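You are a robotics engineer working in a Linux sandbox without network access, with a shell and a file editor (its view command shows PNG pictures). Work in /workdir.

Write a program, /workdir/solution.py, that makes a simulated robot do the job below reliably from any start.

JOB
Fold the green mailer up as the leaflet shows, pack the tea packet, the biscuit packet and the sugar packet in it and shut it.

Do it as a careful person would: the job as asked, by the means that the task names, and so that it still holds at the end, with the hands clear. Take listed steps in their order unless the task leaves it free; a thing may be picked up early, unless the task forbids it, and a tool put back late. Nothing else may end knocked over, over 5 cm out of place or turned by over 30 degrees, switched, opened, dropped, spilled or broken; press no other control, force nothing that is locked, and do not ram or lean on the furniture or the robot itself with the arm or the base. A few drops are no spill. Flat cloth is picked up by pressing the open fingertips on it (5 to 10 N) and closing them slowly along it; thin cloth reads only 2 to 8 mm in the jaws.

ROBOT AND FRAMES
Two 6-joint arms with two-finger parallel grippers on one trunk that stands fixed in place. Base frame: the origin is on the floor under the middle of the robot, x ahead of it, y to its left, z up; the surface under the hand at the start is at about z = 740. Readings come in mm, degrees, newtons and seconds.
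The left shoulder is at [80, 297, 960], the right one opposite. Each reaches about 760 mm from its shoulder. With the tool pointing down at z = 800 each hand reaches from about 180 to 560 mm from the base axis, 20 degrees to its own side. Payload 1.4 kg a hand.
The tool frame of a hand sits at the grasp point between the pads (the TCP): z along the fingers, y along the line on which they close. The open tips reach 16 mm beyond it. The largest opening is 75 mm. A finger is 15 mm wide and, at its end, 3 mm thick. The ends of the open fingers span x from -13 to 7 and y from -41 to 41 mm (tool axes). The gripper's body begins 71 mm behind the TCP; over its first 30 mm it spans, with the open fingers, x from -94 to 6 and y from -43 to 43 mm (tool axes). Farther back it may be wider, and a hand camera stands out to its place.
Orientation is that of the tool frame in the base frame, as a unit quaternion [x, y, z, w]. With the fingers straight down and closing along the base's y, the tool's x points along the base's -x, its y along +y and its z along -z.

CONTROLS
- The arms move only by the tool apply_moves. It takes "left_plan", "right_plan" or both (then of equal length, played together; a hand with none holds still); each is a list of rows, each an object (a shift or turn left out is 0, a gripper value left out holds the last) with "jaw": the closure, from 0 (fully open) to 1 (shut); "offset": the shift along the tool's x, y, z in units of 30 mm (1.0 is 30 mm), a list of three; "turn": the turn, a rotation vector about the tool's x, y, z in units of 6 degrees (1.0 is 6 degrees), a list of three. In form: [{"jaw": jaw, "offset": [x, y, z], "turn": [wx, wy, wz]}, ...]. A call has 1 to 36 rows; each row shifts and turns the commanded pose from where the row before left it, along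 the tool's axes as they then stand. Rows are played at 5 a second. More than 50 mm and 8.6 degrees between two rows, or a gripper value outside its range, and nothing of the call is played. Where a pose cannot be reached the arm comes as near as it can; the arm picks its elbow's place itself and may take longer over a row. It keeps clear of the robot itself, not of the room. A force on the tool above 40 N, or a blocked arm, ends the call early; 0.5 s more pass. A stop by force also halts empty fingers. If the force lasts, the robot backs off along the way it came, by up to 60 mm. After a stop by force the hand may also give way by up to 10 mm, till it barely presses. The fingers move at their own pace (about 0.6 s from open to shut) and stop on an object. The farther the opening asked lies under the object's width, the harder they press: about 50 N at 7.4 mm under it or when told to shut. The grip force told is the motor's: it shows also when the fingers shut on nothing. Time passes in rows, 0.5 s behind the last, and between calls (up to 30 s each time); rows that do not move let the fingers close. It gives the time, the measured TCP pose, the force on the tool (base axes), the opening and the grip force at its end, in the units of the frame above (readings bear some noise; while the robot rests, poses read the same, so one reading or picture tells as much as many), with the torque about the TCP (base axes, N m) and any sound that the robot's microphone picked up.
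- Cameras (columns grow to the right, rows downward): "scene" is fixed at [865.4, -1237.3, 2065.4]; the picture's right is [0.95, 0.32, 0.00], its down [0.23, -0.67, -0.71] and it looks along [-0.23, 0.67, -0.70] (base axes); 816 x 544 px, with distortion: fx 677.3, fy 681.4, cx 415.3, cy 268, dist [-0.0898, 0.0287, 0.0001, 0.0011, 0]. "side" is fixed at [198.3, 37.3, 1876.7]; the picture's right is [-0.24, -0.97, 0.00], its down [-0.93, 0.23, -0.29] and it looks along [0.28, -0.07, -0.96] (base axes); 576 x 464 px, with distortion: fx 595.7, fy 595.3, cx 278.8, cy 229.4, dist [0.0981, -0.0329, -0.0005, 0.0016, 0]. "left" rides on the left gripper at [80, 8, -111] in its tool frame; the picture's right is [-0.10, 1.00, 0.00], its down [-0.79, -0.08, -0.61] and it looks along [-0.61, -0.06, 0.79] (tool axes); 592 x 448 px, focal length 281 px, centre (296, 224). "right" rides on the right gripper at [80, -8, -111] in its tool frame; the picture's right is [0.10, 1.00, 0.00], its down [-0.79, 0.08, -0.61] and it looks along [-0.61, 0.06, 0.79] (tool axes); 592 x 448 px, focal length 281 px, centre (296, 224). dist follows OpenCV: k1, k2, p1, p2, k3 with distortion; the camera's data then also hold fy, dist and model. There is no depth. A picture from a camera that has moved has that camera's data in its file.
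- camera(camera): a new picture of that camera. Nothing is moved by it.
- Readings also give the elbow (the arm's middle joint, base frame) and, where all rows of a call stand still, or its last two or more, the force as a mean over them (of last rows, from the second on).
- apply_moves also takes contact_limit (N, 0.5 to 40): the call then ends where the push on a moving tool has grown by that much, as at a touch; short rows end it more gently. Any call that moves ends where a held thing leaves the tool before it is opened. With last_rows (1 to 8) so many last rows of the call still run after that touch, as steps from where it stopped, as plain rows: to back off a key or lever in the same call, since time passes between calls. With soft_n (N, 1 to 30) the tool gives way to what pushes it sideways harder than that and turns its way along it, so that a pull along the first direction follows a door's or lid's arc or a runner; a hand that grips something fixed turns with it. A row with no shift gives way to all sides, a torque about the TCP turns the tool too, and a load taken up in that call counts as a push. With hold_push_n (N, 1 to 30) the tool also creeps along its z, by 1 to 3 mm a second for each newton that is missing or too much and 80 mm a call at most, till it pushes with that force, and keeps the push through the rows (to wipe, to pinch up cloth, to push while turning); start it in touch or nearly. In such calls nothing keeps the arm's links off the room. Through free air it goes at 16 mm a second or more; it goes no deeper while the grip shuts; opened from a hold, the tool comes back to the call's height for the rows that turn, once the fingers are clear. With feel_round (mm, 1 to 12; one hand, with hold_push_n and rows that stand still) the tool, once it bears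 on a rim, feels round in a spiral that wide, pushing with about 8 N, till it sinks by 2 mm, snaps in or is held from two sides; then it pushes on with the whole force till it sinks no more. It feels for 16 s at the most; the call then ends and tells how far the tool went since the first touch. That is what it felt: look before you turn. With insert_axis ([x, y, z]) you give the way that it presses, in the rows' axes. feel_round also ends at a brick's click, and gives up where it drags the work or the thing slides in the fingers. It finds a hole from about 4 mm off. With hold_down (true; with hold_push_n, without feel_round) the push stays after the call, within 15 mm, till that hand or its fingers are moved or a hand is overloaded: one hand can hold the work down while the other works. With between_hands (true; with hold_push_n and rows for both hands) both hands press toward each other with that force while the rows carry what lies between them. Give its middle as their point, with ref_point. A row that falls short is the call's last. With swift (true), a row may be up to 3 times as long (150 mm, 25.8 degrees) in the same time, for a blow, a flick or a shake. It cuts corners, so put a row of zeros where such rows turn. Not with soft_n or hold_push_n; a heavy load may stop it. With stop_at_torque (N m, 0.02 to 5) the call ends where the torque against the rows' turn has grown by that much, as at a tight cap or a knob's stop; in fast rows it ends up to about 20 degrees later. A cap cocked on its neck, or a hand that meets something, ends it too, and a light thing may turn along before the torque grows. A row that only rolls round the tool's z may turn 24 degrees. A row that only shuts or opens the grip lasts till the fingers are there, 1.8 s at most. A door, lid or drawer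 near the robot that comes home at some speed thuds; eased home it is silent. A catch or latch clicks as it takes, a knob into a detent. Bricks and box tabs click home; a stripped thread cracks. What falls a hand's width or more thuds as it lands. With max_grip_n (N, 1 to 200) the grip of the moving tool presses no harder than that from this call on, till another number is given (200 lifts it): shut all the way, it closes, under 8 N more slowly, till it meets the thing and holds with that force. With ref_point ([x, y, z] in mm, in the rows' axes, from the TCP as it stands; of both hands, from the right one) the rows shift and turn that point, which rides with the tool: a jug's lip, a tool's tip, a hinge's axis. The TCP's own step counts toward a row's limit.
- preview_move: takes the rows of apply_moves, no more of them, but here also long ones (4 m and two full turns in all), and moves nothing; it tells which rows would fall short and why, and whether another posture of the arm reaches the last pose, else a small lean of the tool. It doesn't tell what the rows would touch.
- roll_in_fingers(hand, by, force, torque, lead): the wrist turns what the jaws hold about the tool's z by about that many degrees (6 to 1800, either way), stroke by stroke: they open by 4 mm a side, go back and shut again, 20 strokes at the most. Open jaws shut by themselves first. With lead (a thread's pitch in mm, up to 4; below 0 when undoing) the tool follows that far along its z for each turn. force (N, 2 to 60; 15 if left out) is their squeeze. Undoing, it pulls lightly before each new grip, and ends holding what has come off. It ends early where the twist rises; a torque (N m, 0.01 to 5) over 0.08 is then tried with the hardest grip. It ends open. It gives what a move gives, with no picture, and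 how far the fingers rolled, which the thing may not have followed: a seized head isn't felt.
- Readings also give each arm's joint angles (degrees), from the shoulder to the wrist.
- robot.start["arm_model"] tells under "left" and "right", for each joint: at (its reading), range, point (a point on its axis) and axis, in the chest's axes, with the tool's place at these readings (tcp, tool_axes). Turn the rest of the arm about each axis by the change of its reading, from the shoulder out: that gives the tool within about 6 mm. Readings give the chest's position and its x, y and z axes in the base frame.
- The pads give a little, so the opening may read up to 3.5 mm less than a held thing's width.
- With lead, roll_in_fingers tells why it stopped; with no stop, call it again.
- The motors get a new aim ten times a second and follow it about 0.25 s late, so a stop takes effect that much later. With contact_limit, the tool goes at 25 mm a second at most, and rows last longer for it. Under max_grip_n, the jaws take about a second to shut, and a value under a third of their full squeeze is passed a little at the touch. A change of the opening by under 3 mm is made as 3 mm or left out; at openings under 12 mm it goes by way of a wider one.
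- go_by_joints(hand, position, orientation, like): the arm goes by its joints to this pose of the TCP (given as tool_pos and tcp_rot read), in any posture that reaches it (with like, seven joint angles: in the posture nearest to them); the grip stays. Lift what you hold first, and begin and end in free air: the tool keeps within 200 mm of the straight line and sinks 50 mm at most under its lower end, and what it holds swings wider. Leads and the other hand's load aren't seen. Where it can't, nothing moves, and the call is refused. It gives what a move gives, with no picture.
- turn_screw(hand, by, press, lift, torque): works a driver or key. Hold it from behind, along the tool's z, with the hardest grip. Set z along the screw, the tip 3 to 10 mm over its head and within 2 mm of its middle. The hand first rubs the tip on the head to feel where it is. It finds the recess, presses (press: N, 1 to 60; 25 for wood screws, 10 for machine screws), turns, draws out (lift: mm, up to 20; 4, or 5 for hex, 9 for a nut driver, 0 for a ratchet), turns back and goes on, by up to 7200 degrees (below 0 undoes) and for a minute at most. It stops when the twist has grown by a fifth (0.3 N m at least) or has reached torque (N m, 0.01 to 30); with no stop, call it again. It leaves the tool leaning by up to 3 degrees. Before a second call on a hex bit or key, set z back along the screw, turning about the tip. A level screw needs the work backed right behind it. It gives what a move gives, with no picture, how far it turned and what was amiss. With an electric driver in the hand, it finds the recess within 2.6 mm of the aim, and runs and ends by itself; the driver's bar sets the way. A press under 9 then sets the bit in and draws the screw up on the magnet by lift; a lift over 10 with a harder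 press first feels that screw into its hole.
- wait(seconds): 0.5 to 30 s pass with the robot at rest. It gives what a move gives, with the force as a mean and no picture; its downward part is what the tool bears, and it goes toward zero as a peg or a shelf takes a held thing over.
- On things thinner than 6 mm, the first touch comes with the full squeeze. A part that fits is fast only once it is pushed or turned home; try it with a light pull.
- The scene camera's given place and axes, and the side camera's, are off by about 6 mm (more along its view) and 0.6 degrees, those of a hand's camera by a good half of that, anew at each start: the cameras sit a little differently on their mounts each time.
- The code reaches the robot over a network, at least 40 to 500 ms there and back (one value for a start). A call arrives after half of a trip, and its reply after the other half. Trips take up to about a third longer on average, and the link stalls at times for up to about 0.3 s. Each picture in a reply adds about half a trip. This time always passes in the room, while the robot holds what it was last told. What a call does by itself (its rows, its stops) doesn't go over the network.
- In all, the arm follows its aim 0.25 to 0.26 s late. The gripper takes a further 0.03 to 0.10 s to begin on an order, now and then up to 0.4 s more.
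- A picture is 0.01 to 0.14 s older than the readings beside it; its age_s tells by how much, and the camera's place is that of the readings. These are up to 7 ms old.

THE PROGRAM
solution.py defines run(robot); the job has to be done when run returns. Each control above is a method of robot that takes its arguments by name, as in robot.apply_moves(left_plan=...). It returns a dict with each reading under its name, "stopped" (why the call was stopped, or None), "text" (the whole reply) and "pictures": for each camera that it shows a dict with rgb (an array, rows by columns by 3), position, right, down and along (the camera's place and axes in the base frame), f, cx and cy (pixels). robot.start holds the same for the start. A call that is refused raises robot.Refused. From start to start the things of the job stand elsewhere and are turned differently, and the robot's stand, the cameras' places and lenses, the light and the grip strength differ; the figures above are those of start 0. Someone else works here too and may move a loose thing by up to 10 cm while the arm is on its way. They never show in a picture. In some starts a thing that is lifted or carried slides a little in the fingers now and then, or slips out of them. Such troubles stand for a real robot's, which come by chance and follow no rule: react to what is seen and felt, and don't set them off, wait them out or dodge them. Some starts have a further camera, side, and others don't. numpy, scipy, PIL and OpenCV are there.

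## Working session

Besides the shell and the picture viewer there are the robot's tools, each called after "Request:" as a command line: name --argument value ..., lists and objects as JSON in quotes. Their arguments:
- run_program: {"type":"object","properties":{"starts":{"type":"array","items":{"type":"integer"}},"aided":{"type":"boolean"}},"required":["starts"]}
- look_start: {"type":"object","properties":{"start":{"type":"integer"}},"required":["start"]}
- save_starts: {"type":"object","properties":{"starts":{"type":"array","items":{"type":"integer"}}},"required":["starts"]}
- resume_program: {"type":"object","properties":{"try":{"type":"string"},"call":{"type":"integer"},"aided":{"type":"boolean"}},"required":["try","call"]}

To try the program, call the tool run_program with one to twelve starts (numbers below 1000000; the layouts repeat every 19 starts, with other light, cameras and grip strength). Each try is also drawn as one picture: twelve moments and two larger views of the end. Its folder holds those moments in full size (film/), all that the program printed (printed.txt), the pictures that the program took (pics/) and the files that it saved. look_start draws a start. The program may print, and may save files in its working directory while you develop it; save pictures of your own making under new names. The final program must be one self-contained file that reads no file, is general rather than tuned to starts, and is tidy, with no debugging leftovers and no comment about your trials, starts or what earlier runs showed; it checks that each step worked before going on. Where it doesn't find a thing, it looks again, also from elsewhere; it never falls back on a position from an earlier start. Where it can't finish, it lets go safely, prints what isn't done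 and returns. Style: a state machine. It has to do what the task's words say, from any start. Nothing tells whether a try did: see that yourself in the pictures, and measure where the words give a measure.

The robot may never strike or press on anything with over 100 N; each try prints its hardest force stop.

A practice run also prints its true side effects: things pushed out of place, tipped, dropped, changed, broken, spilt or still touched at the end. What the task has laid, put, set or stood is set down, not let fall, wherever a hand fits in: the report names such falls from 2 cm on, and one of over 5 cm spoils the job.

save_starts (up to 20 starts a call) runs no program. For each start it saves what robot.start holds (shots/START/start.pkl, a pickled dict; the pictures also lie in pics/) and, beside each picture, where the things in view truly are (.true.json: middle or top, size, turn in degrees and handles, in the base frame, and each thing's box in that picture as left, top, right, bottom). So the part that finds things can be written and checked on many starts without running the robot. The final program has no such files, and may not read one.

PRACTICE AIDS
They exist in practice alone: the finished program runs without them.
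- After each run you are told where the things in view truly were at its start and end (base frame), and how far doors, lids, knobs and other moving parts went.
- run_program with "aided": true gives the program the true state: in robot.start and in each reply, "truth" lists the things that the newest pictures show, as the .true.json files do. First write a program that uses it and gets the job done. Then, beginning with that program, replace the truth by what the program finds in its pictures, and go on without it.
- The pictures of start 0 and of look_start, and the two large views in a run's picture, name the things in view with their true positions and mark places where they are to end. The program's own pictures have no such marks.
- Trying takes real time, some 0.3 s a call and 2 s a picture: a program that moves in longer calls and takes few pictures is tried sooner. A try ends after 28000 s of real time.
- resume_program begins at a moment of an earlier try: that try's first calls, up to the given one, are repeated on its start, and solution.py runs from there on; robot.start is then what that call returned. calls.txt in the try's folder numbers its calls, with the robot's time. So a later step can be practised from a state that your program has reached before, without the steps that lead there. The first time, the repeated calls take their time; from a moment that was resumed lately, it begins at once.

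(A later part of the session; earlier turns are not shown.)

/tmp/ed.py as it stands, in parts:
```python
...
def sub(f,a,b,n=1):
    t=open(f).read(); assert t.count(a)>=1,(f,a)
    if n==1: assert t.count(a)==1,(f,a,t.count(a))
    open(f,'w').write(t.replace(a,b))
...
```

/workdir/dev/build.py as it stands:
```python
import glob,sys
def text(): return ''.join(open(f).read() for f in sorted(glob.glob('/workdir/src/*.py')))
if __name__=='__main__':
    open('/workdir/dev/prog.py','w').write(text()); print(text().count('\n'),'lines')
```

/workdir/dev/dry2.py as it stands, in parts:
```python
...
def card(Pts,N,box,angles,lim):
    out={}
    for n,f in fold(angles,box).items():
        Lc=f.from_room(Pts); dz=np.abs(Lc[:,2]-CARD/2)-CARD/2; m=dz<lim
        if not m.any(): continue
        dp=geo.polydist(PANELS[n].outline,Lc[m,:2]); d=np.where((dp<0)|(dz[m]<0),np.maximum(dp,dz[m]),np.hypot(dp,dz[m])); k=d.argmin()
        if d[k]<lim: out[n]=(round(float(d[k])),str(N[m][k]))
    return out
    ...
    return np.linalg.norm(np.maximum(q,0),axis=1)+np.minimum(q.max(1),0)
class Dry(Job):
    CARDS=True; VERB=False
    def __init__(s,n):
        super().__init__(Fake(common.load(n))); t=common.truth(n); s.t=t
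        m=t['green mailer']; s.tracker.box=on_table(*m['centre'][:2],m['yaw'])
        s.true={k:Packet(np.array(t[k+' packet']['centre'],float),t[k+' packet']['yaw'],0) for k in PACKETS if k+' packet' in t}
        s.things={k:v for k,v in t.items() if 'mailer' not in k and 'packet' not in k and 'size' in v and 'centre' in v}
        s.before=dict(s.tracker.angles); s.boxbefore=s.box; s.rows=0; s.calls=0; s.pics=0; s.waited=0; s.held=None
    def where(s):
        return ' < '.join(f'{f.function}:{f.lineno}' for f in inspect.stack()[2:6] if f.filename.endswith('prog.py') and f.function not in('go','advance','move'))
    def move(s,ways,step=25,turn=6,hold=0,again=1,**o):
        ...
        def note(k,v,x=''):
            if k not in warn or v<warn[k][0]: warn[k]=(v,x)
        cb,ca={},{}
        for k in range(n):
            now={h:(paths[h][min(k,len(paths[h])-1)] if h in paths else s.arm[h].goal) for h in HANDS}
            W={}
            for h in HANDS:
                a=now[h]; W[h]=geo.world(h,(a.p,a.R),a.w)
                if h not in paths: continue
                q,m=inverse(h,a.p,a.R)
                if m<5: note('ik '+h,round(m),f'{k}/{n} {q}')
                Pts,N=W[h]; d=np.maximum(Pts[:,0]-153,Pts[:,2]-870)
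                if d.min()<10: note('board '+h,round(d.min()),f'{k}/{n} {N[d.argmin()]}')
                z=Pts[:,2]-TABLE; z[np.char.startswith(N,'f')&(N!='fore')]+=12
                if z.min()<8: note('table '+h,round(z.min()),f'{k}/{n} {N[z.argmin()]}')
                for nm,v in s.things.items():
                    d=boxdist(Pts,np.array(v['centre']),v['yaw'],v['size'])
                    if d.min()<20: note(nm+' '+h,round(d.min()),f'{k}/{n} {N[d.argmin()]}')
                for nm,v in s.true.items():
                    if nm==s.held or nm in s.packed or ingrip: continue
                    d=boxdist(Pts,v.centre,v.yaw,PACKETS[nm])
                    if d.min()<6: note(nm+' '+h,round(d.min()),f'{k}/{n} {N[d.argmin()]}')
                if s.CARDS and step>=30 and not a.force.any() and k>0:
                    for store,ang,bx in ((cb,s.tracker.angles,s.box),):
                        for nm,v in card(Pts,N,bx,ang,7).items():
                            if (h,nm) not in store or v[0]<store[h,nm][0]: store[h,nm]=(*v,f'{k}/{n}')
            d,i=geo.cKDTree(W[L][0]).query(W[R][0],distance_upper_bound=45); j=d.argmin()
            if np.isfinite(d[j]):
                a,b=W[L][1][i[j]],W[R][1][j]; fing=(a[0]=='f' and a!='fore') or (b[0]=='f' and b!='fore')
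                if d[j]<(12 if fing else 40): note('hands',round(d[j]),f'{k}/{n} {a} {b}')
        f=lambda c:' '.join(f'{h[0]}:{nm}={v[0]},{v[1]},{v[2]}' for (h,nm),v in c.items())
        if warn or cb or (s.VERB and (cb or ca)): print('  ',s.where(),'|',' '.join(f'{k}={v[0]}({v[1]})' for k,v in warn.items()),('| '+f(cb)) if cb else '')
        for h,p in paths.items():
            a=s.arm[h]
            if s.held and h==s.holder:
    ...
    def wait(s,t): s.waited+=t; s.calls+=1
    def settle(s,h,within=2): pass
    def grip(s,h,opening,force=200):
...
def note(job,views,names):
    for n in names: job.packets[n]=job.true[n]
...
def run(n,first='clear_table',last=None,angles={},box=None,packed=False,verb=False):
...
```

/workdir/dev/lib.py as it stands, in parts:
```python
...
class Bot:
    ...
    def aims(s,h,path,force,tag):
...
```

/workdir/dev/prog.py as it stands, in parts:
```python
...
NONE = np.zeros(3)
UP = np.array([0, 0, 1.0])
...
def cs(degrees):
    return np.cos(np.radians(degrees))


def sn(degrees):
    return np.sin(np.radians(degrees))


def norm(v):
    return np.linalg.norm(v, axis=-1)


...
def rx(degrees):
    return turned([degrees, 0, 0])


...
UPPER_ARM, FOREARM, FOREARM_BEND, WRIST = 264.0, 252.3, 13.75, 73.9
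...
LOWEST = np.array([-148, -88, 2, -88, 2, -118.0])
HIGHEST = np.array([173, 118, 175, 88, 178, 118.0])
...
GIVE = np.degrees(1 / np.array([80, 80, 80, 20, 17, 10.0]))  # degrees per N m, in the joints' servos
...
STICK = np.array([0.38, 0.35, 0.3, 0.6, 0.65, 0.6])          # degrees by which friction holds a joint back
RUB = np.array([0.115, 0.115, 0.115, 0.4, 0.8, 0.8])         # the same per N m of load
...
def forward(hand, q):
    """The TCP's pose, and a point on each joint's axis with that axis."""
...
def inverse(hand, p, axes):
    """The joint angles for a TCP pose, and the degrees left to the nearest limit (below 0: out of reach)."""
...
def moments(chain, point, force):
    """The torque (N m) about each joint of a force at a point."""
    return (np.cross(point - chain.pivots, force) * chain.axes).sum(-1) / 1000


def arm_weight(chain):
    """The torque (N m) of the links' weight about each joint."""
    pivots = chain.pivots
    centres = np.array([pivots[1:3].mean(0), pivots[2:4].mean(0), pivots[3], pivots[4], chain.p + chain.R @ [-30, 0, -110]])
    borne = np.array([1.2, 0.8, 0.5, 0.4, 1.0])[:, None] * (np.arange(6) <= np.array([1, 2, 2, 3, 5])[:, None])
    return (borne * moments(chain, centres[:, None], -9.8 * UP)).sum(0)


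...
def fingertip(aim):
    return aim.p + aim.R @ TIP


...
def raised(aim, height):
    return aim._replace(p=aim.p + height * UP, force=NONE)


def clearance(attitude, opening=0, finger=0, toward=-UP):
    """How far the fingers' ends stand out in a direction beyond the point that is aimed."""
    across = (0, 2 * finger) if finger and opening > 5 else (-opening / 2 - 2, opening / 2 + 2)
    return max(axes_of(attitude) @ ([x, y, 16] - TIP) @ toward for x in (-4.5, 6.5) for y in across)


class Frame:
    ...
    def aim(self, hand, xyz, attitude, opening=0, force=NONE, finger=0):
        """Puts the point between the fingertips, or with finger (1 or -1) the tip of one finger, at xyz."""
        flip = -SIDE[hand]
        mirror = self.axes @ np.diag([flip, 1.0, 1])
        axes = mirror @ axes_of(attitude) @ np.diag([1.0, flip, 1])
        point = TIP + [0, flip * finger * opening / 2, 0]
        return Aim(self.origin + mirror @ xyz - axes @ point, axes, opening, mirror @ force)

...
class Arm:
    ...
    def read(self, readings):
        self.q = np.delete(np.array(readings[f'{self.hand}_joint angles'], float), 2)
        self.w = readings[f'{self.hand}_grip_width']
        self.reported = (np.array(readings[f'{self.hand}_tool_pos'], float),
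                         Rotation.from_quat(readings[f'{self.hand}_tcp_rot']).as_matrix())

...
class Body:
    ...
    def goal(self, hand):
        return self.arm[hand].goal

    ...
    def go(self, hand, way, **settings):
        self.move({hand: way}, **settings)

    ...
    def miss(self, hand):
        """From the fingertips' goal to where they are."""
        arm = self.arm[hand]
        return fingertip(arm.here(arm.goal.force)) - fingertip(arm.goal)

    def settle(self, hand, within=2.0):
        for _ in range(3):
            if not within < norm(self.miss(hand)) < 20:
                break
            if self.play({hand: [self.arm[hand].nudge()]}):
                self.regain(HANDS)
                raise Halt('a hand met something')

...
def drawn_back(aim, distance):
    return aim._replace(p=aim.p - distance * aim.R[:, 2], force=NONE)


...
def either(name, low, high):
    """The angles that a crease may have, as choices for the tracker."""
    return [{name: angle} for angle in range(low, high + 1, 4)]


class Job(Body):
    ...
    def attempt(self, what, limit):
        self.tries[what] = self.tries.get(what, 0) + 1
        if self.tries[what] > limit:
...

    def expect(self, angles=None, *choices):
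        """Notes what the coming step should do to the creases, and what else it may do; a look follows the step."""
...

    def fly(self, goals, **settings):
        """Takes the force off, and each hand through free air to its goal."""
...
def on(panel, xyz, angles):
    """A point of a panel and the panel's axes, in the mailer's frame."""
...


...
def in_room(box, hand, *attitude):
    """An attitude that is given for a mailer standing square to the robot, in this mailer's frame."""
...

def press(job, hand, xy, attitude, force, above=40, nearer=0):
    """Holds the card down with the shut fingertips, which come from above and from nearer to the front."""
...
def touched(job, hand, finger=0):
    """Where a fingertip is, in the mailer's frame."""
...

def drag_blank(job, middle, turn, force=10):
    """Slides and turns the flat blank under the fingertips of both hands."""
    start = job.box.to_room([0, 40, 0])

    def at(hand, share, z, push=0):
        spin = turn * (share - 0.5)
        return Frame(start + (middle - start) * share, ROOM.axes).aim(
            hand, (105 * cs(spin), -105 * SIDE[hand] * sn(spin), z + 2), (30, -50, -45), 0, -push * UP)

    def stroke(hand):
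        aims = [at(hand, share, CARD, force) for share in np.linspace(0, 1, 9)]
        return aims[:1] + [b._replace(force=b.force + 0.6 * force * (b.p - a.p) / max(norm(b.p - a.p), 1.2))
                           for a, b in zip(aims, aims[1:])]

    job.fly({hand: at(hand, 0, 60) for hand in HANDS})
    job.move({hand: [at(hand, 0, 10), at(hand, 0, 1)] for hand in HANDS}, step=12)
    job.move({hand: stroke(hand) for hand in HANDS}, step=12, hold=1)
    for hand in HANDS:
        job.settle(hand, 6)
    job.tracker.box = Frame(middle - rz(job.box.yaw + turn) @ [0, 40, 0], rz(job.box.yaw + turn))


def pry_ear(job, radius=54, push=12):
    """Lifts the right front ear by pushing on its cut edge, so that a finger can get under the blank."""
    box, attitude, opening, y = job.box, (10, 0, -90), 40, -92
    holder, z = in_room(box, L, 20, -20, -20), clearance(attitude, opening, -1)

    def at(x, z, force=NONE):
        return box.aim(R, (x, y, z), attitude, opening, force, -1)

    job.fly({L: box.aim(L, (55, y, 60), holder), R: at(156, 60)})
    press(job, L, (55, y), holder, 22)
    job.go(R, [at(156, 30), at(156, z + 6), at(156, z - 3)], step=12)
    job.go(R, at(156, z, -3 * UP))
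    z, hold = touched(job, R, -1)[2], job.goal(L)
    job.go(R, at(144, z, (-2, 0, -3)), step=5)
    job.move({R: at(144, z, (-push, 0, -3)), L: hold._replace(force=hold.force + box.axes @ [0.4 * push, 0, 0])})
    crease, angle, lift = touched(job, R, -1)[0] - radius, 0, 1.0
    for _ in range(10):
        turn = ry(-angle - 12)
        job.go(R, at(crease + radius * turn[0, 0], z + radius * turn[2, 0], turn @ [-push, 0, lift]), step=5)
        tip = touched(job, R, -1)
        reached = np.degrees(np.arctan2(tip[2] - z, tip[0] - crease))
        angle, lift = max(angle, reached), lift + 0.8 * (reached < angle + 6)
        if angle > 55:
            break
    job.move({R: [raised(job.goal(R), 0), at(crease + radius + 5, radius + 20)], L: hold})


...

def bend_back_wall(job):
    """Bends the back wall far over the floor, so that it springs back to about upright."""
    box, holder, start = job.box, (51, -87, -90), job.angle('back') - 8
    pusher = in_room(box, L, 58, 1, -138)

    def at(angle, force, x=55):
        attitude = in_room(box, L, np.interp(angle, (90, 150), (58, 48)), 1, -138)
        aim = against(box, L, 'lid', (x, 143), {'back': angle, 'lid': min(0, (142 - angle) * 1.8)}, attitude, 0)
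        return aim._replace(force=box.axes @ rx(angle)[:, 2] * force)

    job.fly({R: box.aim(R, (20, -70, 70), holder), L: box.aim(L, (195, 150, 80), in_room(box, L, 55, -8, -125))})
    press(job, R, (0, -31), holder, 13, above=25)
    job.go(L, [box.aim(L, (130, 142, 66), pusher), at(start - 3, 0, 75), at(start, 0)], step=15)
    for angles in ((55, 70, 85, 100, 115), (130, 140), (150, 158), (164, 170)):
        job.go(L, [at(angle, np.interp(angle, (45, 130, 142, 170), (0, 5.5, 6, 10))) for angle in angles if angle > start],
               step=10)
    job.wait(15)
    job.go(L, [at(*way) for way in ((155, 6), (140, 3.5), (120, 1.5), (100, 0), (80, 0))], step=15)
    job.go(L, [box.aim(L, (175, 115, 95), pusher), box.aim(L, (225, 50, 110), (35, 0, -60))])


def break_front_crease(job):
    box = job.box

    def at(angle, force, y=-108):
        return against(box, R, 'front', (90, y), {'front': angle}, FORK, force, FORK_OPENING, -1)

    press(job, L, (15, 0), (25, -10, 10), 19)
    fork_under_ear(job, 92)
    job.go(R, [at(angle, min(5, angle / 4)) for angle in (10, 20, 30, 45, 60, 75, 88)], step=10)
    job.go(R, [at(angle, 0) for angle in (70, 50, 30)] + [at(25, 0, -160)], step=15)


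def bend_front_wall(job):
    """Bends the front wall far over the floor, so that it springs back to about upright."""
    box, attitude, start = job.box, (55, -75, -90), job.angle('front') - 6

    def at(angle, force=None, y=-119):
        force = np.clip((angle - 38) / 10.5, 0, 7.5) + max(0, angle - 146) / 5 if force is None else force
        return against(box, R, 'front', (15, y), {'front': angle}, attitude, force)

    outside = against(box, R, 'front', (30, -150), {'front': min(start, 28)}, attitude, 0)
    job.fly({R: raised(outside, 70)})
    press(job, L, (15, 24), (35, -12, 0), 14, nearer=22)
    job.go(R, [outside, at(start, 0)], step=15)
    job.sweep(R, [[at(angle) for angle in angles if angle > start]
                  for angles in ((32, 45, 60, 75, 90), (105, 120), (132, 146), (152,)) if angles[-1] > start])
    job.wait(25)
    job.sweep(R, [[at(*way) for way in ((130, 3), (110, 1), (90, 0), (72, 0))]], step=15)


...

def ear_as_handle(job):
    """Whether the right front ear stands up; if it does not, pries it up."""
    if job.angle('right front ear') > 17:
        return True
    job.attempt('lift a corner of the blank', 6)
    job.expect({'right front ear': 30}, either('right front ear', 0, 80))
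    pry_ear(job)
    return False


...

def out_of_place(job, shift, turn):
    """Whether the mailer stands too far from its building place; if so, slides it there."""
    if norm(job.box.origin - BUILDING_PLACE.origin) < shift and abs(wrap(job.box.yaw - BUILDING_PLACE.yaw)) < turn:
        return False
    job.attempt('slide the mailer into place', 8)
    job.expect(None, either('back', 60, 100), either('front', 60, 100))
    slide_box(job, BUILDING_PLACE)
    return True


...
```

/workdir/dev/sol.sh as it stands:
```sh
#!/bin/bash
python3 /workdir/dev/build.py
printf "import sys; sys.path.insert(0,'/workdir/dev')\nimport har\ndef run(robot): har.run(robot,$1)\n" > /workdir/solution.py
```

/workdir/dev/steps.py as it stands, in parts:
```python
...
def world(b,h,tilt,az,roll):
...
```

```bash
cd /workdir; cat /tmp/ed.py; cat > /tmp/e1.py <<'EOF'
from ed import *
s=open(E).read()
i=s.index('def pry_ear'); j=s.index('def bend_back_wall')
s=s[:i]+'''def pry_front_wall(job, x=35, radius=72, push=14):
    """Lifts the front wall by pushing on its cut edge, so that a finger can get under the blank."""
    box, attitude, opening = job.box, (10, -90, -90), 40
    holder, z = in_room(box, L, 20, -20, -20), clearance(attitude, opening, -1)

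    def at(y, z, force=NONE):
        return box.aim(R, (x, y, z), attitude, opening, force, -1)

    job.fly({L: box.aim(L, (-x, 25, 60), holder), R: at(-145, 60)})
    press(job, L, (-x, 25), holder, 22)
    job.go(R, [at(-145, 30), at(-145, z + 6), at(-145, z - 3)], step=12)
    job.go(R, at(-145, z, -3 * UP))
    z, hold = touched(job, R, -1)[2], job.goal(L)
    job.go(R, at(-131, z, (0, 2, -3)), step=5)
    job.move({R: at(-131, z, (0, push, -3)), L: hold._replace(force=hold.force - box.axes @ [0, 0.4 * push, 0])})
    crease, angle, lift = touched(job, R, -1)[1] + radius, 0, 2.0
    for _ in range(12):
        turn = rx(-angle - 11)
        job.go(R, at(crease - radius * turn[1, 1], z - radius * turn[2, 1], turn @ [0, push, lift]), step=5)
        tip = touched(job, R, -1)
        reached = np.degrees(np.arctan2(tip[2] - z, crease - tip[1]))
        angle, lift = max(angle, reached), lift + 0.8 * (reached < angle + 6)
        if angle > 52:
            break
    job.move({R: [raised(job.goal(R), 0), at(crease - radius - 10, radius + 5)], L: hold})


def break_back_crease(job, x=55):
    """Swings the floor up about the back crease while the back wall is held down, then sets the floor down again."""
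    box, front, fork = job.box, job.angle('front'), (62, -75, -90)

    def on_wall(angle, y, depth=0, bend=0):
        point, axes = on('front', (x, y, depth), {'front': front + bend})
        return rx(-angle) @ (point - [0, 59, 1.5]) + [0, 59, 1.5], rx(-angle) @ axes[:, 2]

    def lift(angle, force):
        point, inward = on_wall(angle, -95, 0, 2 * force)
        return box.aim(R, point - inward * clearance(fork, 62, -1, inward), fork, 62, force * inward, -1)

    def straddle(angle, opening):
        attitude = np.clip(105 - angle - front, 35, 62), *fork[1:]
        point = on_wall(angle, -98, 1.5)[0]
        return box.aim(R, (*point[:2], max(point[2], clearance(attitude, opening) + 8)), attitude, opening)

    outside = lift(0, 0)._replace(p=lift(0, 0).p + box.axes @ [0, -60, -2])
    job.fly({R: raised(outside, 50)})
    press(job, L, (30, 104), (50, 45, -60), 15)
    job.go(R, outside)
    job.settle(R, 3)
    job.go(R, raised(lift(0, 0), -2), step=12)
    job.go(R, [lift(5, 1), lift(15, 2), lift(25, 2.5)] + [lift(angle, 2.7) for angle in (40, 55, 70, 85, 100, 110, 117)],
           step=14)
    job.wait(8)
    job.go(R, [lift(105, 1)] + [lift(angle, 0) for angle in (90, 75, 60, 48)], step=15)
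    job.go(R, [straddle(56, 62), straddle(56, 30)], step=12, hold=2)
    job.go(L, [raised(job.goal(L), 0), box.aim(L, (120, 130, 50), (50, 40, -60)),
               box.aim(L, (230, 130, 100), (45, 20, -70))])
    job.go(R, [straddle(angle, 30) for angle in (45, 30, 15, 3)], step=12)
    job.go(R, drawn_back(straddle(3, 30), 60))


'''+s[j:]
i=s.index('def break_front_crease'); j=s.index('def bend_front_wall')
s=s[:i]+s[j:]
s=s.replace("job.box, (51, -87, -90), job.angle('back') - 8","job.box, (51, -62, -90), job.angle('back') - 8")
s=s.replace("def drag_blank(job, middle, turn, force=10)","def drag_blank(job, middle, turn, force=7)")
s=s.replace("        job.settle(hand, 6)\n    job.tracker.box","        job.settle(hand, 5, 40)\n    job.tracker.box")
open(E,'w').write(s)
sub(C,"""    def settle(self, hand, within=2.0):
        for _ in range(3):
            if not within < norm(self.miss(hand)) < 20:""","""    def settle(self, hand, within=2.0, most=20):
        for _ in range(3):
            if not within < norm(self.miss(hand)) < most:""")
s=open(F).read()
i=s.index('def ear_as_handle'); j=s.index('def out_of_place')
s=s[:i]+'''def front_is_ajar(job):
    """Whether a finger fits under the front wall; if not, pries that up."""
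    if job.angle('front') > 15:
        return True
    job.attempt('lift the front edge of the blank', 6)
    job.expect({'front': 25}, either('front', 0, 70))
    pry_front_wall(job)
    return False


def back_wall(job):
    back = job.angle('back')
    if back > 80:
        return front_wall
    if back > 35:
        job.attempt('stand the back wall up', 3)
        job.expect({'back': 86}, either('back', 30, 110), either('lid', -30, 30), either('front', 0, 60))
        bend_back_wall(job)
    elif front_is_ajar(job):
        job.attempt('break the back crease', 3)
        job.expect({'back': 52}, either('back', 0, 90), either('front', 0, 70))
        break_back_crease(job)
    return back_wall


def front_wall(job):
    if job.angle('front') > 80:
        return square_up
    if front_is_ajar(job):
        job.attempt('stand the front wall up', 3)
        job.expect({'front': 87, 'left front ear': -20, 'right front ear': -20}, either('front', 10, 110),
                   *[either(f'{hand} front ear', -48, 20) for hand in HANDS])
        bend_front_wall(job)
    return front_wall


'''+s[j:]
open(F,'w').write(s)
EOF
cd /tmp && python3 e1.py; cd /workdir
python3 - <<'EOF'
s=open('/workdir/dev/dry2.py').read()
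s=s.replace("def settle(s,h,within=2): pass","def settle(s,h,within=2,most=0): pass")
s=s.replace("""                if m<5: note('ik '+h,round(m),f'{k}/{n} {q}')
""","""                if m<5: note('ik '+h,round(m),f'{k}/{n} {q}')
                s.aims.append((h,a,s.box,s.where()))
                rc=reach(h,a)
                if rc<25: note('reach '+h,round(rc),f'{k}/{n}')
                if a.force.any():
                    lg,mq=lag(h,a)
                    if lg<6: note('lag '+h,round(lg),f'{k}/{n}')
                    if mq<5: note('cmd '+h,round(mq),f'{k}/{n}')
""")
s=s.replace("class Dry(Job):","""def reach(h,a):
    q=inverse(h,a.p,a.R)[0]; return 516.3*(1-cs((q[2]-FOREARM_BEND)/2))
def lag(h,a):
    q=inverse(h,a.p,a.R)[0]; c=forward(h,q); t=moments(c,fingertip(c),a.force); w=arm_weight(c)
    cm=q+GIVE*t+np.sign(t)*(STICK+RUB*np.abs(w-t))
    return 46+4.4*norm(a.force)-norm(forward(h,cm).p-c.p),min((cm-LOWEST).min(),(HIGHEST-cm).min())
class Dry(Job):""")
s=s.replace("s.rows=0; s.calls=0","s.aims=[]; s.rows=0; s.calls=0")
open('/workdir/dev/dry2.py','w').write(s)
EOF
cat > /tmp/d1.py <<'EOF'
import sys; sys.path.insert(0,'/workdir/dev')
import dry2
from dry2 import *
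j=dry2.run(12,'calibrate',sys.argv[1] if len(sys.argv)>1 else None,box=P.PRYING_PLACE)
EOF
python3 /tmp/d1.py 2>&1 | cut -c1-220
```

```text
A,B,C,D,E,F=[f'/workdir/src/{x}.py' for x in ('a_base','b_vision','c_motion','d_packets','e_folding','f_machine')]
def sub(f,a,b,n=1):
    t=open(f).read(); assert t.count(a)>=1,(f,a)
    if n==1: assert t.count(a)==1,(f,a,t.count(a))
    open(f,'w').write(t.replace(a,b))
def func(f,name,new):
    "replace a whole top-level function or method"
    import re
    t=open(f).read(); m=re.search(r'^( *)def '+name+r'\(',t,re.M); assert m,name
    ind=len(m.group(1)); lines=t[m.start():].split('\n'); k=1
    while k<len(lines) and (not lines[k].strip() or len(lines[k])-len(lines[k].lstrip())>ind): k+=1
    while not lines[k-1].strip(): k-=1
    open(f,'w').write(t[:m.start()]+new.strip('\n')+'\n'+'\n'.join(lines[k:]))
calibrate [415.  50.] -47
back_wall [415.  50.] -47
   pry_front_wall:1264 < front_is_ajar:1684 < back_wall:1696 | hands=38(2/3 body j5) 
   pry_front_wall:1265 < front_is_ajar:1684 < back_wall:1696 | hands=38(0/3 body j5) lag right=-3(2/3) 
   pry_front_wall:1269 < front_is_ajar:1684 < back_wall:1696 | lag right=-11(2/3) hands=40(0/3 body j5) 
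   pry_front_wall:1269 < front_is_ajar:1684 < back_wall:1696 | lag right=-6(0/3) 
   pry_front_wall:1269 < front_is_ajar:1684 < back_wall:1696 | hands=33(2/3 j4 j5) 
   pry_front_wall:1275 < front_is_ajar:1684 < back_wall:1696 | hands=33(0/5 j4 j5) 
   fly:991 < views_from:1002 |  | l:floor=0,f+0,3/14
back_wall [415.  50.] -47
back_wall [415.  50.] -47
   bend_back_wall:1324 < back_wall:1695 | table left=5(8/11 body) 
   bend_back_wall:1326 < back_wall:1695 | table left=2(1/2 body) 
   fly:991 < views_from:1002 |  | r:floor=0,f-0,2/13 r:front=-1,body,2/13 r:right front ear=3,body,2/13
back_wall [415.  50.] -47
front_wall [415.  50.] -47
   sweep:872 < bend_front_wall:1345 < front_wall:1710 | hands=31(3/4 body body) 
   sweep:872 < bend_front_wall:1345 < front_wall:1710 | hands=28(0/1 body body) 
   sweep:872 < bend_front_wall:1348 < front_wall:1710 | hands=35(0/8 body body) 
   fly:991 < views_from:1002 |  | l:floor=0,f-0,2/14 l:back=2,body,2/14 l:lid=-1,body,2/14 l:left wing=7,body,2/14
front_wall [415.  50.] -47
square_up [415.  50.] -47
square_up [400.  10.] -90
ears [400.  10.] -90
   fly:991 < bend_ear:1406 < ears:1739 | ik right=4(2/3 [  9.  34. 171. -64.  65.  93.]) 
   fly:991 < views_from:1002 |  | l:floor=0,f-0,3/21
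ears [400.  10.] -90
   fly:991 < bend_ear:1406 < ears:1739 | ik left=4(2/3 [  2.  33. 171. -59.  61.  87.]) 
   fly:991 < views_from:1002 |  | r:floor=0,f+0,3/20
ears [400.  10.] -90
side_walls [400.  10.] -90
side_walls [400.  10.] -90
   rise:863 < roll_side:1504 < side_walls:1773 | hands=38(2/3 j5 body) 
   rise:863 < seat_side:1521 < roll_side:1506 |  | l:left front ear=4,f+0,1/4 l:left back ear=4,f+0,1/4
side_walls [400.  10.] -90
side_walls [400.  10.] -90
   sweep:872 < roll_side:1497 < side_walls:1773 | hands=32(3/4 j5 j5) 
   roll_side:1498 < side_walls:1773 | hands=34(0/3 j5 j5) 
   roll_side:1500 < side_walls:1773 | hands=35(0/2 j5 j5) 
   roll_side:1501 < side_walls:1773 | hands=35(0/1 j5 j5) 
   roll_side:1503 < side_walls:1773 | hands=35(0/1 j5 j5) 
   rise:863 < roll_side:1504 < side_walls:1773 | hands=35(0/3 j5 j5) 
   rise:863 < seat_side:1521 < roll_side:1506 |  | r:right front ear=4,f-0,1/4 r:right back ear=4,f-0,1/4
side_walls [400.  10.] -90
fill_box [400.  10.] -90
fill_box [400.  10.] -90
fill_box [400.  10.] -90
fill_box [400.  10.] -90
wings [400.  10.] -90
wings [400.  10.] -90
wings [400.  10.] -90
tuck [400.  10.] -90
tuck [400.  10.] -90
lid [400.  10.] -90
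lid [400.  10.] -90
layout 12 rows 2299 calls 338 pics 57 wait 162.0 tries {'lift the front edge of the blank': 1, 'break the back crease': 1, 'stand the back wall up': 1, 'stand the front wall up': 1, 'slide the mailer into place': 1, 'fol
```

```bash
cd /workdir; python3 - <<'EOF'
s=open('/workdir/dev/dry2.py').read()
s=s.replace("""            d,i=geo.cKDTree(W[L][0])""","""            if any(a.force.any() for a in now.values()):
                C={h:geo.world(h,commanded(h,now[h]),now[h].w) for h in HANDS}
                d,i=geo.cKDTree(C[L][0]).query(C[R][0],distance_upper_bound=45); j=d.argmin()
                if np.isfinite(d[j]):
                    a,b=C[L][1][i[j]],C[R][1][j]; fing=(a[0]=='f' and a!='fore') or (b[0]=='f' and b!='fore')
                    if d[j]<(8 if fing else 40): note('CMDhands',round(d[j]),f'{k}/{n} {a} {b}')
                for h in paths:
                    Pts,N=C[h]; d=np.maximum(Pts[:,0]-153,Pts[:,2]-870)
                    if d.min()<10: note('CMDboard '+h,round(d.min()),f'{k}/{n} {N[d.argmin()]}')
            d,i=geo.cKDTree(W[L][0])""")
s=s.replace("class Dry(Job):","""def commanded(h,a):
    q=inverse(h,a.p,a.R)[0]; c=forward(h,q); return forward(h,q+GIVE*moments(c,fingertip(c),a.force))[:2]
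class Dry(Job):""")
open('/workdir/dev/dry2.py','w').write(s)
EOF
cat > /tmp/e2.py <<'EOF'
from ed import *
sub(E,"x=35, radius=72, push=14","x=35, radius=72, push=11")
sub(E,"in_room(box, L, 20, -20, -20), clearance(attitude, opening, -1)","in_room(box, L, 28, 0, -20), clearance(attitude, opening, -1)")
sub(E,"(-x, 25, 60)","(-x, 42, 60)")
sub(E,"(-x, 25), holder, 22","(-x, 42), holder, 19")
EOF
cd /tmp; python3 e2.py; cd /workdir; python3 /tmp/d1.py 2>&1 | grep "|" | cut -c1-220
```

```text
   pry_front_wall:1265 < front_is_ajar:1684 < back_wall:1696 | CMDhands=6(1/2 body f+0) 
   pry_front_wall:1269 < front_is_ajar:1684 < back_wall:1696 | lag right=-5(2/3) CMDhands=2(1/3 body f+0) 
   pry_front_wall:1269 < front_is_ajar:1684 < back_wall:1696 | lag right=-1(0/3) CMDhands=4(0/3 body f+0) 
   pry_front_wall:1269 < front_is_ajar:1684 < back_wall:1696 | CMDhands=7(0/3 body f+0) 
   fly:991 < views_from:1002 |  | l:floor=0,f+0,3/16
   bend_back_wall:1324 < back_wall:1695 | table left=5(8/11 body) 
   bend_back_wall:1326 < back_wall:1695 | table left=2(1/2 body) 
   fly:991 < views_from:1002 |  | r:floor=0,f-0,2/13 r:front=-1,body,2/13 r:right front ear=3,body,2/13
   sweep:872 < bend_front_wall:1345 < front_wall:1710 | hands=31(3/4 body body) 
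   sweep:872 < bend_front_wall:1345 < front_wall:1710 | CMDhands=37(0/1 body body) hands=28(0/1 body body) 
   sweep:872 < bend_front_wall:1348 < front_wall:1710 | hands=35(0/8 body body) 
   fly:991 < views_from:1002 |  | l:floor=0,f-0,2/14 l:back=2,body,2/14 l:lid=-1,body,2/14 l:left wing=7,body,2/14
   fly:991 < bend_ear:1406 < ears:1739 | ik right=4(2/3 [  9.  34. 171. -64.  65.  93.]) 
   fly:991 < views_from:1002 |  | l:floor=0,f-0,3/21
   fly:991 < bend_ear:1406 < ears:1739 | ik left=4(2/3 [  2.  33. 171. -59.  61.  87.]) 
   fly:991 < views_from:1002 |  | r:floor=0,f+0,3/20
   rise:863 < roll_side:1504 < side_walls:1773 | CMDhands=31(2/3 j5 body) hands=38(2/3 j5 body) 
   rise:863 < seat_side:1521 < roll_side:1506 |  | l:left front ear=4,f+0,1/4 l:left back ear=4,f+0,1/4
   sweep:872 < roll_side:1497 < side_walls:1773 | CMDhands=25(3/4 j5 j5) hands=32(3/4 j5 j5) 
   roll_side:1498 < side_walls:1773 | CMDhands=27(0/3 j5 j5) hands=34(0/3 j5 j5) 
   roll_side:1500 < side_walls:1773 | CMDhands=34(0/2 j5 j5) hands=35(0/2 j5 j5) 
   roll_side:1501 < side_walls:1773 | CMDhands=37(0/1 j5 j5) hands=35(0/1 j5 j5) 
   roll_side:1503 < side_walls:1773 | CMDhands=37(0/1 j5 j5) hands=35(0/1 j5 j5) 
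   rise:863 < roll_side:1504 < side_walls:1773 | CMDhands=37(0/3 j5 j5) hands=35(0/3 j5 j5) 
   rise:863 < seat_side:1521 < roll_side:1506 |  | r:right front ear=4,f-0,1/4 r:right back ear=4,f-0,1/4
```

```bash
cd /workdir; cat > dev/srch.py <<'EOF'
import sys; sys.path.insert(0,'/workdir/dev')
import dry2
from dry2 import *
def gap(l,r):
    best=45
    for f in (lambda h,a:(a.p,a.R),commanded):
        A,B=geo.world(L,f(L,l),l.w),geo.world(R,f(R,r),r.w)
        d,i=geo.cKDTree(A[0]).query(B[0],distance_upper_bound=90); ok=np.isfinite(d)
        if ok.any():
            fa=np.array([n[0]=='f' and n!='fore' for n in A[1][i[ok]]]); fb=np.array([n[0]=='f' and n!='fore' for n in B[1][ok]])
            best=min(best,(d[ok]-np.where(fa|fb,3,37)).min())
    return best
def marg(h,a):
    lg,mq=lag(h,a); return dict(ik=inverse(h,a.p,a.R)[1],cmd=mq,lag=lg,reach=reach(h,a))
EOF
cat > /tmp/s1.py <<'EOF'
import sys; sys.path.insert(0,'/workdir/dev')
from srch import *
box=P.PRYING_PLACE; out=[]
rs=[box.aim(R,(35,-59-72*cs(a),3+72*sn(a)),(10,-90,-90),40,rx(-a)@[0,11,2],-1) for a in (0,20,40,60)]
print([{k:round(v) for k,v in marg(R,a).items()} for a in rs])
for t in (10,20,30,40):
  for az in (-40,-20,0,20,40):
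    for ro in (-120,-90,-60,-30):
      for y in (20,40):
        att=in_room(box,L,t,az,ro); l=box.aim(L,(-35,y,5),att,0,(0,-4,-19)); m=marg(L,l)
        if m['ik']<10: continue
        g=min(gap(l,r) for r in rs); out.append((min(g,m['lag'],m['ik'],m['reach']-15),t,az,ro,y,round(g),{k:round(v) for k,v in m.items()}))
for o in sorted(out,key=lambda o:-o[0])[:12]: print(o)
print()
for t in (45,51):
  for az in (-70,-60,-50,-40,-30):
    a=box.aim(R,(0,-31,5),(t,az,-90),0,-13*UP); print(t,az,{k:round(v) for k,v in marg(R,a).items()},card(*geo.world(R,(a.p,a.R),0),box,{'front':25},20).get('front'),card(*geo.world(R,(a.p,a.R),0),box,{'front':25},20).get('right front ear'))
EOF
python3 /tmp/s1.py
```

```text
[{'ik': 38, 'cmd': 34, 'lag': -14, 'reach': 185}, {'ik': 38, 'cmd': 35, 'lag': 6, 'reach': 177}, {'ik': 38, 'cmd': 35, 'lag': 46, 'reach': 161}, {'ik': 37, 'cmd': 35, 'lag': 67, 'reach': 139}]
(np.float64(38.9255476839971), 20, 0, -90, 40, 40, {'ik': 39, 'cmd': 42, 'lag': 39, 'reach': 56})
(np.float64(36.221432699768016), 30, 0, -60, 40, 45, {'ik': 46, 'cmd': 49, 'lag': 36, 'reach': 71})
(np.float64(35.22390298423932), 30, 0, -90, 20, 40, {'ik': 50, 'cmd': 53, 'lag': 35, 'reach': 81})
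(np.float64(34.43909520197809), 30, 0, -90, 40, 45, {'ik': 46, 'cmd': 50, 'lag': 34, 'reach': 71})
(np.float64(32.83595591518505), 40, 0, -60, 20, 42, {'ik': 51, 'cmd': 57, 'lag': 33, 'reach': 96})
(np.float64(32.145477491246766), 40, 0, -60, 40, 45, {'ik': 50, 'cmd': 55, 'lag': 32, 'reach': 84})
(np.float64(31.322444868766638), 40, 0, -90, 20, 45, {'ik': 50, 'cmd': 55, 'lag': 31, 'reach': 94})
(np.float64(30.506660047387854), 40, 0, -90, 40, 45, {'ik': 50, 'cmd': 52, 'lag': 31, 'reach': 82})
(np.float64(28.991704473956162), 20, -20, -60, 40, 29, {'ik': 50, 'cmd': 52, 'lag': 34, 'reach': 80})
(np.float64(28.712465173617606), 30, 0, -60, 20, 29, {'ik': 50, 'cmd': 52, 'lag': 37, 'reach': 80})
(np.float64(27.717785463197743), 40, 0, -120, 20, 32, {'ik': 50, 'cmd': 54, 'lag': 28, 'reach': 102})
(np.float64(26.94397680973917), 40, 0, -120, 40, 45, {'ik': 49, 'cmd': 52, 'lag': 27, 'reach': 90})

45 -70 {'ik': 51, 'cmd': 50, 'lag': 18, 'reach': 214} (-1, 'body') (9, 'body')
45 -60 {'ik': 59, 'cmd': 57, 'lag': 22, 'reach': 190} (1, 'body') (13, 'body')
45 -50 {'ik': 53, 'cmd': 59, 'lag': 26, 'reach': 162} (4, 'body') (17, 'body')
45 -40 {'ik': 48, 'cmd': 55, 'lag': 29, 'reach': 131} (8, 'body') (20, 'body')
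45 -30 {'ik': 45, 'cmd': 52, 'lag': 30, 'reach': 97} (13, 'body') None
51 -70 {'ik': 49, 'cmd': 47, 'lag': 18, 'reach': 227} (-1, 'body') (0, 'body')
51 -60 {'ik': 55, 'cmd': 54, 'lag': 23, 'reach': 202} (-1, 'body') (4, 'body')
51 -50 {'ik': 48, 'cmd': 55, 'lag': 27, 'reach': 173} (-1, 'body') (8, 'body')
51 -40 {'ik': 42, 'cmd': 50, 'lag': 29, 'reach': 139} (-1, 'body') (12, 'body')
51 -30 {'ik': 39, 'cmd': 47, 'lag': 30, 'reach': 101} (4, 'body') (13, 'body')
```

```bash
cd /workdir; grep -n -A22 "^def back2\|^def bend_back\|^def stand_back" dev/steps.py | head -60; grep -n "^def " dev/steps.py | tr '\n' ' '
```

```text
6:def up(p,dz): return np.array(p,float)+[0,0,dz] 7:def on(panel,xyz,**angles): 9:def go(b,h,way,**kw): return b.move(**{h:way},**kw) 10:def tip(b,h,pad=0,box=None): a=b.arm[h]; return (box or b.box).of(h,a.here(a.goal.force),pad) 11:def raised(a,dz): return a._replace(p=a.p+[0,0,dz],force=NONE) 12:def rise(b,hs,z=130,w=None): 17:def press(b,h,xyz,o,force,w=0,pad=0,above=40): 22:def pry(b,h,edge,radius,angle=70,push=14,o=(10,0,-90),w=40): 32:def grasps(h,c,yaw,w): 40:def lean(h,a,margin=14): 46:def shut(b,h,w,force=200): 52:def park(b,name,spot): 58:def heading(box): return np.degrees(np.arctan2(box.B[1,0],box.B[0,0])) 59:def drag(b,centre,yaw,force=9): 73:def against(b,h,panel,xy,ang,o,force,w=0,pad=0,gap=0,side=0,box=None): 76:def mixo(a,c,u): u=np.clip(u,0,1); return tuple(np.array(a,float)*(1-u)+np.array(c,float)*u) 77:def world(b,h,tilt,az,roll): 79:def flipped(box,al): 81:def ear_up(b): 88:def enter(b,x): 95:def flip(b): 110:def back(b): 123:def front(b): 132:def sweep(b,h,ways,tag='sweep',step=12,share=.8): 137:def front2(b,o=(55,-75,-90)): 143:def wall_aim(box,h,x,angle,r=52,w=30,force=NONE,lift=0,tilt=0,lean=None): 146:def slide(b,centre,yaw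,h=R,x=35): 154:def tween(table,t): return tuple(np.interp(t,[k for k,_ in table],[v[i] for _,v in table]) for i in range(3)) 155:def ear(b,h,name,top=135,wait=5): 167:def ears(b,h): 171:def leaning(tilt,back): return rx(back)@tool(tilt,0,-90) 172:def wall_pose(c1,beta): return dict(outerR=c1,topR=beta/2,innerR=beta/2) 174:def roll_aim(b,h,c1,beta,tilt,w,f,box,gap=0,y=6,r=45,down=.4): 181:def pry_side(b,h,w=36): 192:def raise_side(b,h,w=36): 200:def roll_side(b,h): 206:def gather(b,h,force=10): 214:def tilted(box,g,pitch,roll): 217:def take_front(b,g,x=45,tilt=36): 221:def draw_back(b,h,force=10,w=60): 226:def take_side(b,g): 230:def side(b,h,first=True): 252:def seat(b,h): 259:def pack(b,name,level,tilt=27): 267:def rest(b,h): go(b,h,[raised(b.arm[h].goal,max(0,140-b.box.of(h,b.arm[h].goal)[2])),ROOM.aim(h,(290,330,190),(15,0,-60))],step=40,turn=8) 269:def hold_front(b,g,x=40,down=14): 273:def let_go(b,g,w=32,lift=60): 275:def wing(b,h,top=162,wait=3): 286:def tuck_aim(box,h,t,lid,back,w=0,r=38,x=50,tilt=60,out=0,push=0,shear=0): 289:def tuck(b,h=R,top=94,wait=20): 297:def close(b,h=R,x=10,r=46,rb=32): 
```

```bash
cd /workdir; sed -n 110,122p dev/steps.py | cut -c1-250; cat > /tmp/e3.py <<'EOF'
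from ed import *
sub(E,"x=35, radius=72, push=11","x=35, radius=72, push=10")
sub(E,"in_room(box, L, 28, 0, -20), clearance(attitude, opening, -1)","in_room(box, L, 30, 0, -85), clearance(attitude, opening, -1)")
sub(E,"(-x, 42, 60)","(-x, 25, 60)")
sub(E,"(-x, 42), holder, 19","(-x, 25), holder, 19")
sub(E,"job.box, (51, -62, -90), job.angle('back') - 8","job.box, (52, -50, -90), job.angle('back') - 8")
EOF
cd /tmp; python3 e3.py; cd /workdir; python3 /tmp/d1.py front_wall 2>&1 | grep "|" | cut -c1-220; grep STATE runs/073_start*/log.txt | grep "back_wall" | cut -c1-80 | head -30
```

```text
def back(b):
    box=b.box; o=(55,-85,-90); push=world(b,L,58,1,-138); A=lambda p:box.aim(R,p,o)
    b.move(right=[box.aim(R,(75,-135,65),(48,-75,-90),25),A((20,-60,50))],left=box.aim(L,(195,150,80),world(b,L,55,-8,-125)),step=40,turn=8)
    press(b,R,(0,-31,3),o,13,above=25); box=b.box
    def S(t,f,x=55):
        a=against(b,L,'lid',(x,143),{'back':t,'lid':min(0,(142-t)*1.8)},world(b,L,np.interp(t,(90,150),(58,48)),1,-138),0,box=box)
        return a._replace(force=against(b,L,'back',(x,120),{'back':t},push,f,box=box).force)
    go(b,L,[box.aim(L,(130,142,66),push),S(42,0,75),S(45,0)],step=15,tag='behind')
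    for ts in ((55,70,85),(100,115),(130,140),(150,158),(164,170)): go(b,L,[S(t,np.interp(t,(45,130,142,170),(0,5.5,6,10))) for t in ts],step=10,tag='sweep'); b.pic('scene',f'b{ts[-1]}')
    b.wait(15); b.angles()
    go(b,L,[S(t,f) for t,f in ((155,6),(140,3.5),(120,1.5),(100,0),(80,0))],step=15,tag='ease')
    go(b,L,[box.aim(L,(175,115,95),push),box.aim(L,(225,50,110),(35,0,-60))],tag='off')
    g=b.arm[R].goal; go(b,R,[raised(g,0),A((60,-100,60))]); b.save('k')
   pry_front_wall:1269 < front_is_ajar:1684 < back_wall:1696 | lag right=-2(2/3) 
   pry_front_wall:1269 < front_is_ajar:1684 < back_wall:1696 | lag right=1(0/3) 
   fly:991 < views_from:1002 |  | l:floor=0,f+0,3/13
   bend_back_wall:1324 < back_wall:1695 | table left=5(8/11 body) 
   bend_back_wall:1326 < back_wall:1695 | table left=2(1/2 body) 
   fly:991 < views_from:1002 |  | r:floor=0,f-0,2/13 r:front=-1,body,2/13 r:right front ear=7,body,2/13
runs/073_start12/log.txt:STATE back_wall call 89 t 130 clock 16:04:54
runs/073_start12/log.txt:STATE back_wall call 108 t 163 clock 16:05:58
runs/073_start12/log.txt:STATE back_wall call 128 t 218 clock 16:07:54
runs/073_start12/log.txt:STATE back_wall call 154 t 267 clock 16:09:53
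runs/073_start13/log.txt:STATE back_wall call 75 t 110 clock 16:04:24
runs/073_start13/log.txt:STATE back_wall call 93 t 140 clock 16:05:17
runs/073_start13/log.txt:STATE back_wall call 113 t 194 clock 16:07:07
runs/073_start13/log.txt:STATE back_wall call 133 t 246 clock 16:08:55
runs/073_start13/log.txt:STATE back_wall call 153 t 298 clock 16:10:22
runs/073_start4/log.txt:STATE back_wall call 174 t 286 clock 16:09:35
runs/073_start4/log.txt:STATE back_wall call 186 t 310 clock 16:10:12
runs/073_start4/log.txt:STATE back_wall call 211 t 353 clock 16:11:19
runs/073_start4/log.txt:STATE back_wall call 231 t 410 clock 16:12:39
runs/073_start4/log.txt:STATE back_wall call 251 t 464 clock 16:14:07
runs/073_start4/log.txt:STATE back_wall call 271 t 520 clock 16:15:32
runs/073_start8/log.txt:STATE back_wall call 89 t 119 clock 16:04:41
runs/073_start8/log.txt:STATE back_wall call 108 t 150 clock 16:05:44
runs/073_start8/log.txt:STATE back_wall call 128 t 203 clock 16:07:34
runs/073_start8/log.txt:STATE back_wall call 148 t 256 clock 16:09:21
runs/073_start8/log.txt:STATE back_wall call 168 t 308 clock 16:10:40
```

```bash
cd /workdir; sed -i 's/job.box, (52, -50, -90), job.angle/job.box, (52, -60, -90), job.angle/' src/e_folding.py; dev/sol.sh "resume=('073_start12',89),cheat=True,steps=4"
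```

```text
1854 lines
```

Request:
resume_program --try "073_start12" --call 89 --aided true

```text
start 12: the program ran to its end; ended at 235 s after 52 calls; force stops 0; side effects: none; picture: runs/078_start12/film.png
truly, at the start (base frame, mm): green mailer middle [408.0, 50.0, 741.0], turned -90.0 degrees; tea packet middle [303.0, 476.0, 748.0], turned 45.0 degrees; green mailer inside top [412.0, 50.0, 743.0], turned -90.0 degrees; biscuit packet middle [433.0, 354.0, 748.0], turned -27.0 degrees; sugar packet middle [297.0, -202.0, 748.0], turned -116.0 degrees; green mailer right front ear middle [314.0, -67.0, 741.0], turned to -0.0 degrees (shut 90.0, open 0.0); green mailer front wall middle [313.0, 49.0, 741.0], turned to -0.0 degrees (shut 90.0, open 0.0); green mailer right outer wall middle [408.0, -80.0, 741.0], turned to -0.0 degrees (shut 90.0, open 0.0); green mailer left inner wall middle [407.0, 259.0, 741.0], turned to 0.0 degrees (shut 90.0, open 0.0); green mailer right wall top middle [408.0, -120.0, 741.0], turned to 0.0 degrees (shut 90.0, open 0.0); green mailer left wall top middle [407.0, 220.0, 741.0], turned to 0.0 degrees (shut 90.0, open 0.0); green mailer left front ear middle [313.0, 166.0, 741.0], turned to -0.0 degrees (shut 90.0, open 0.0); green mailer right inner wall middle [408.0, -159.0, 741.0], turned to 0.0 degrees (shut 90.0, open 0.0); green mailer left outer wall middle [407.0, 180.0, 741.0], turned to -0.0 degrees (shut 90.0, open 0.0); green mailer right back ear middle [502.0, -66.0, 741.0], turned to 0.0 degrees (shut 90.0, open 0.0); green mailer back wall middle [503.0, 50.0, 741.0], turned to -0.0 degrees (shut 90.0, open 0.0)
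truly, at the end (base frame, mm): green mailer middle [424.0, 51.0, 741.0], turned -52.0 degrees; tea packet middle [393.0, 449.0, 748.0], turned 1.0 degrees; green mailer inside top [427.0, 54.0, 743.0], turned -52.0 degrees; biscuit packet middle [512.0, 446.0, 748.0], turned 1.0 degrees; sugar packet middle [392.0, -413.0, 748.0], turned -180.0 degrees; green mailer left wall top middle [320.0, 185.0, 742.0], turned to 0.0 degrees (shut 90.0, open 0.0); green mailer left inner wall middle [296.0, 216.0, 742.0], turned to 0.0 degrees (shut 90.0, open 0.0); green mailer left outer wall middle [345.0, 154.0, 742.0], turned to 0.0 degrees (shut 90.0, open 0.0); green mailer left back ear middle [427.0, 201.0, 742.0], turned to 0.2 degrees (shut 90.0, open 0.0); green mailer left front ear middle [279.0, 85.0, 742.0], turned to 0.2 degrees (shut 90.0, open 0.0); green mailer right front ear middle [421.0, -99.0, 742.0], turned to 0.2 degrees (shut 90.0, open 0.0); green mailer front wall middle [349.0, -7.0, 742.0], turned to 0.0 degrees (shut 90.0, open 0.0); green mailer left lid wing middle [507.0, 253.0, 742.0], turned to 0.1 degrees (shut 90.0, open 0.0); green mailer back wall middle [500.0, 110.0, 742.0], turned to 0.0 degrees (shut 90.0, open 0.0); green mailer right outer wall middle [504.0, -52.0, 742.0], turned to 0.0 degrees (shut 90.0, open 0.0); green mailer right wall top middle [528.0, -83.0, 742.0], turned to 0.0 degrees (shut 90.0, open 0.0)
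truly, parts that move: green mailer right front ear turns from 90 (shut) to 0 (open) degrees: -0 at the start, -0 to 0.2 on the way, 0.2 at the end; green mailer front wall turns from 90 (shut) to 0 (open) degrees: -0 at the start, -0 to 0.1 on the way, 0 at the end; green mailer right outer wall turns from 90 (shut) to 0 (open) degrees: -0 at the start, -0 to 0.1 on the way, 0 at the end; green mailer left inner wall turns from 90 (shut) to 0 (open) degrees: 0 at the start, 0 to 0 on the way, 0 at the end; green mailer right wall top turns from 90 (shut) to 0 (open) degrees: 0 at the start, 0 to 0.1 on the way, 0 at the end; green mailer left wall top turns from 90 (shut) to 0 (open) degrees: 0 at the start, 0 to 0 on the way, 0 at the end; green mailer left front ear turns from 90 (shut) to 0 (open) degrees: -0 at the start, -0 to 0.2 on the way, 0.2 at the end; green mailer right inner wall turns from 90 (shut) to 0 (open) degrees: 0 at the start, 0 to 0 on the way, -0 at the end
```

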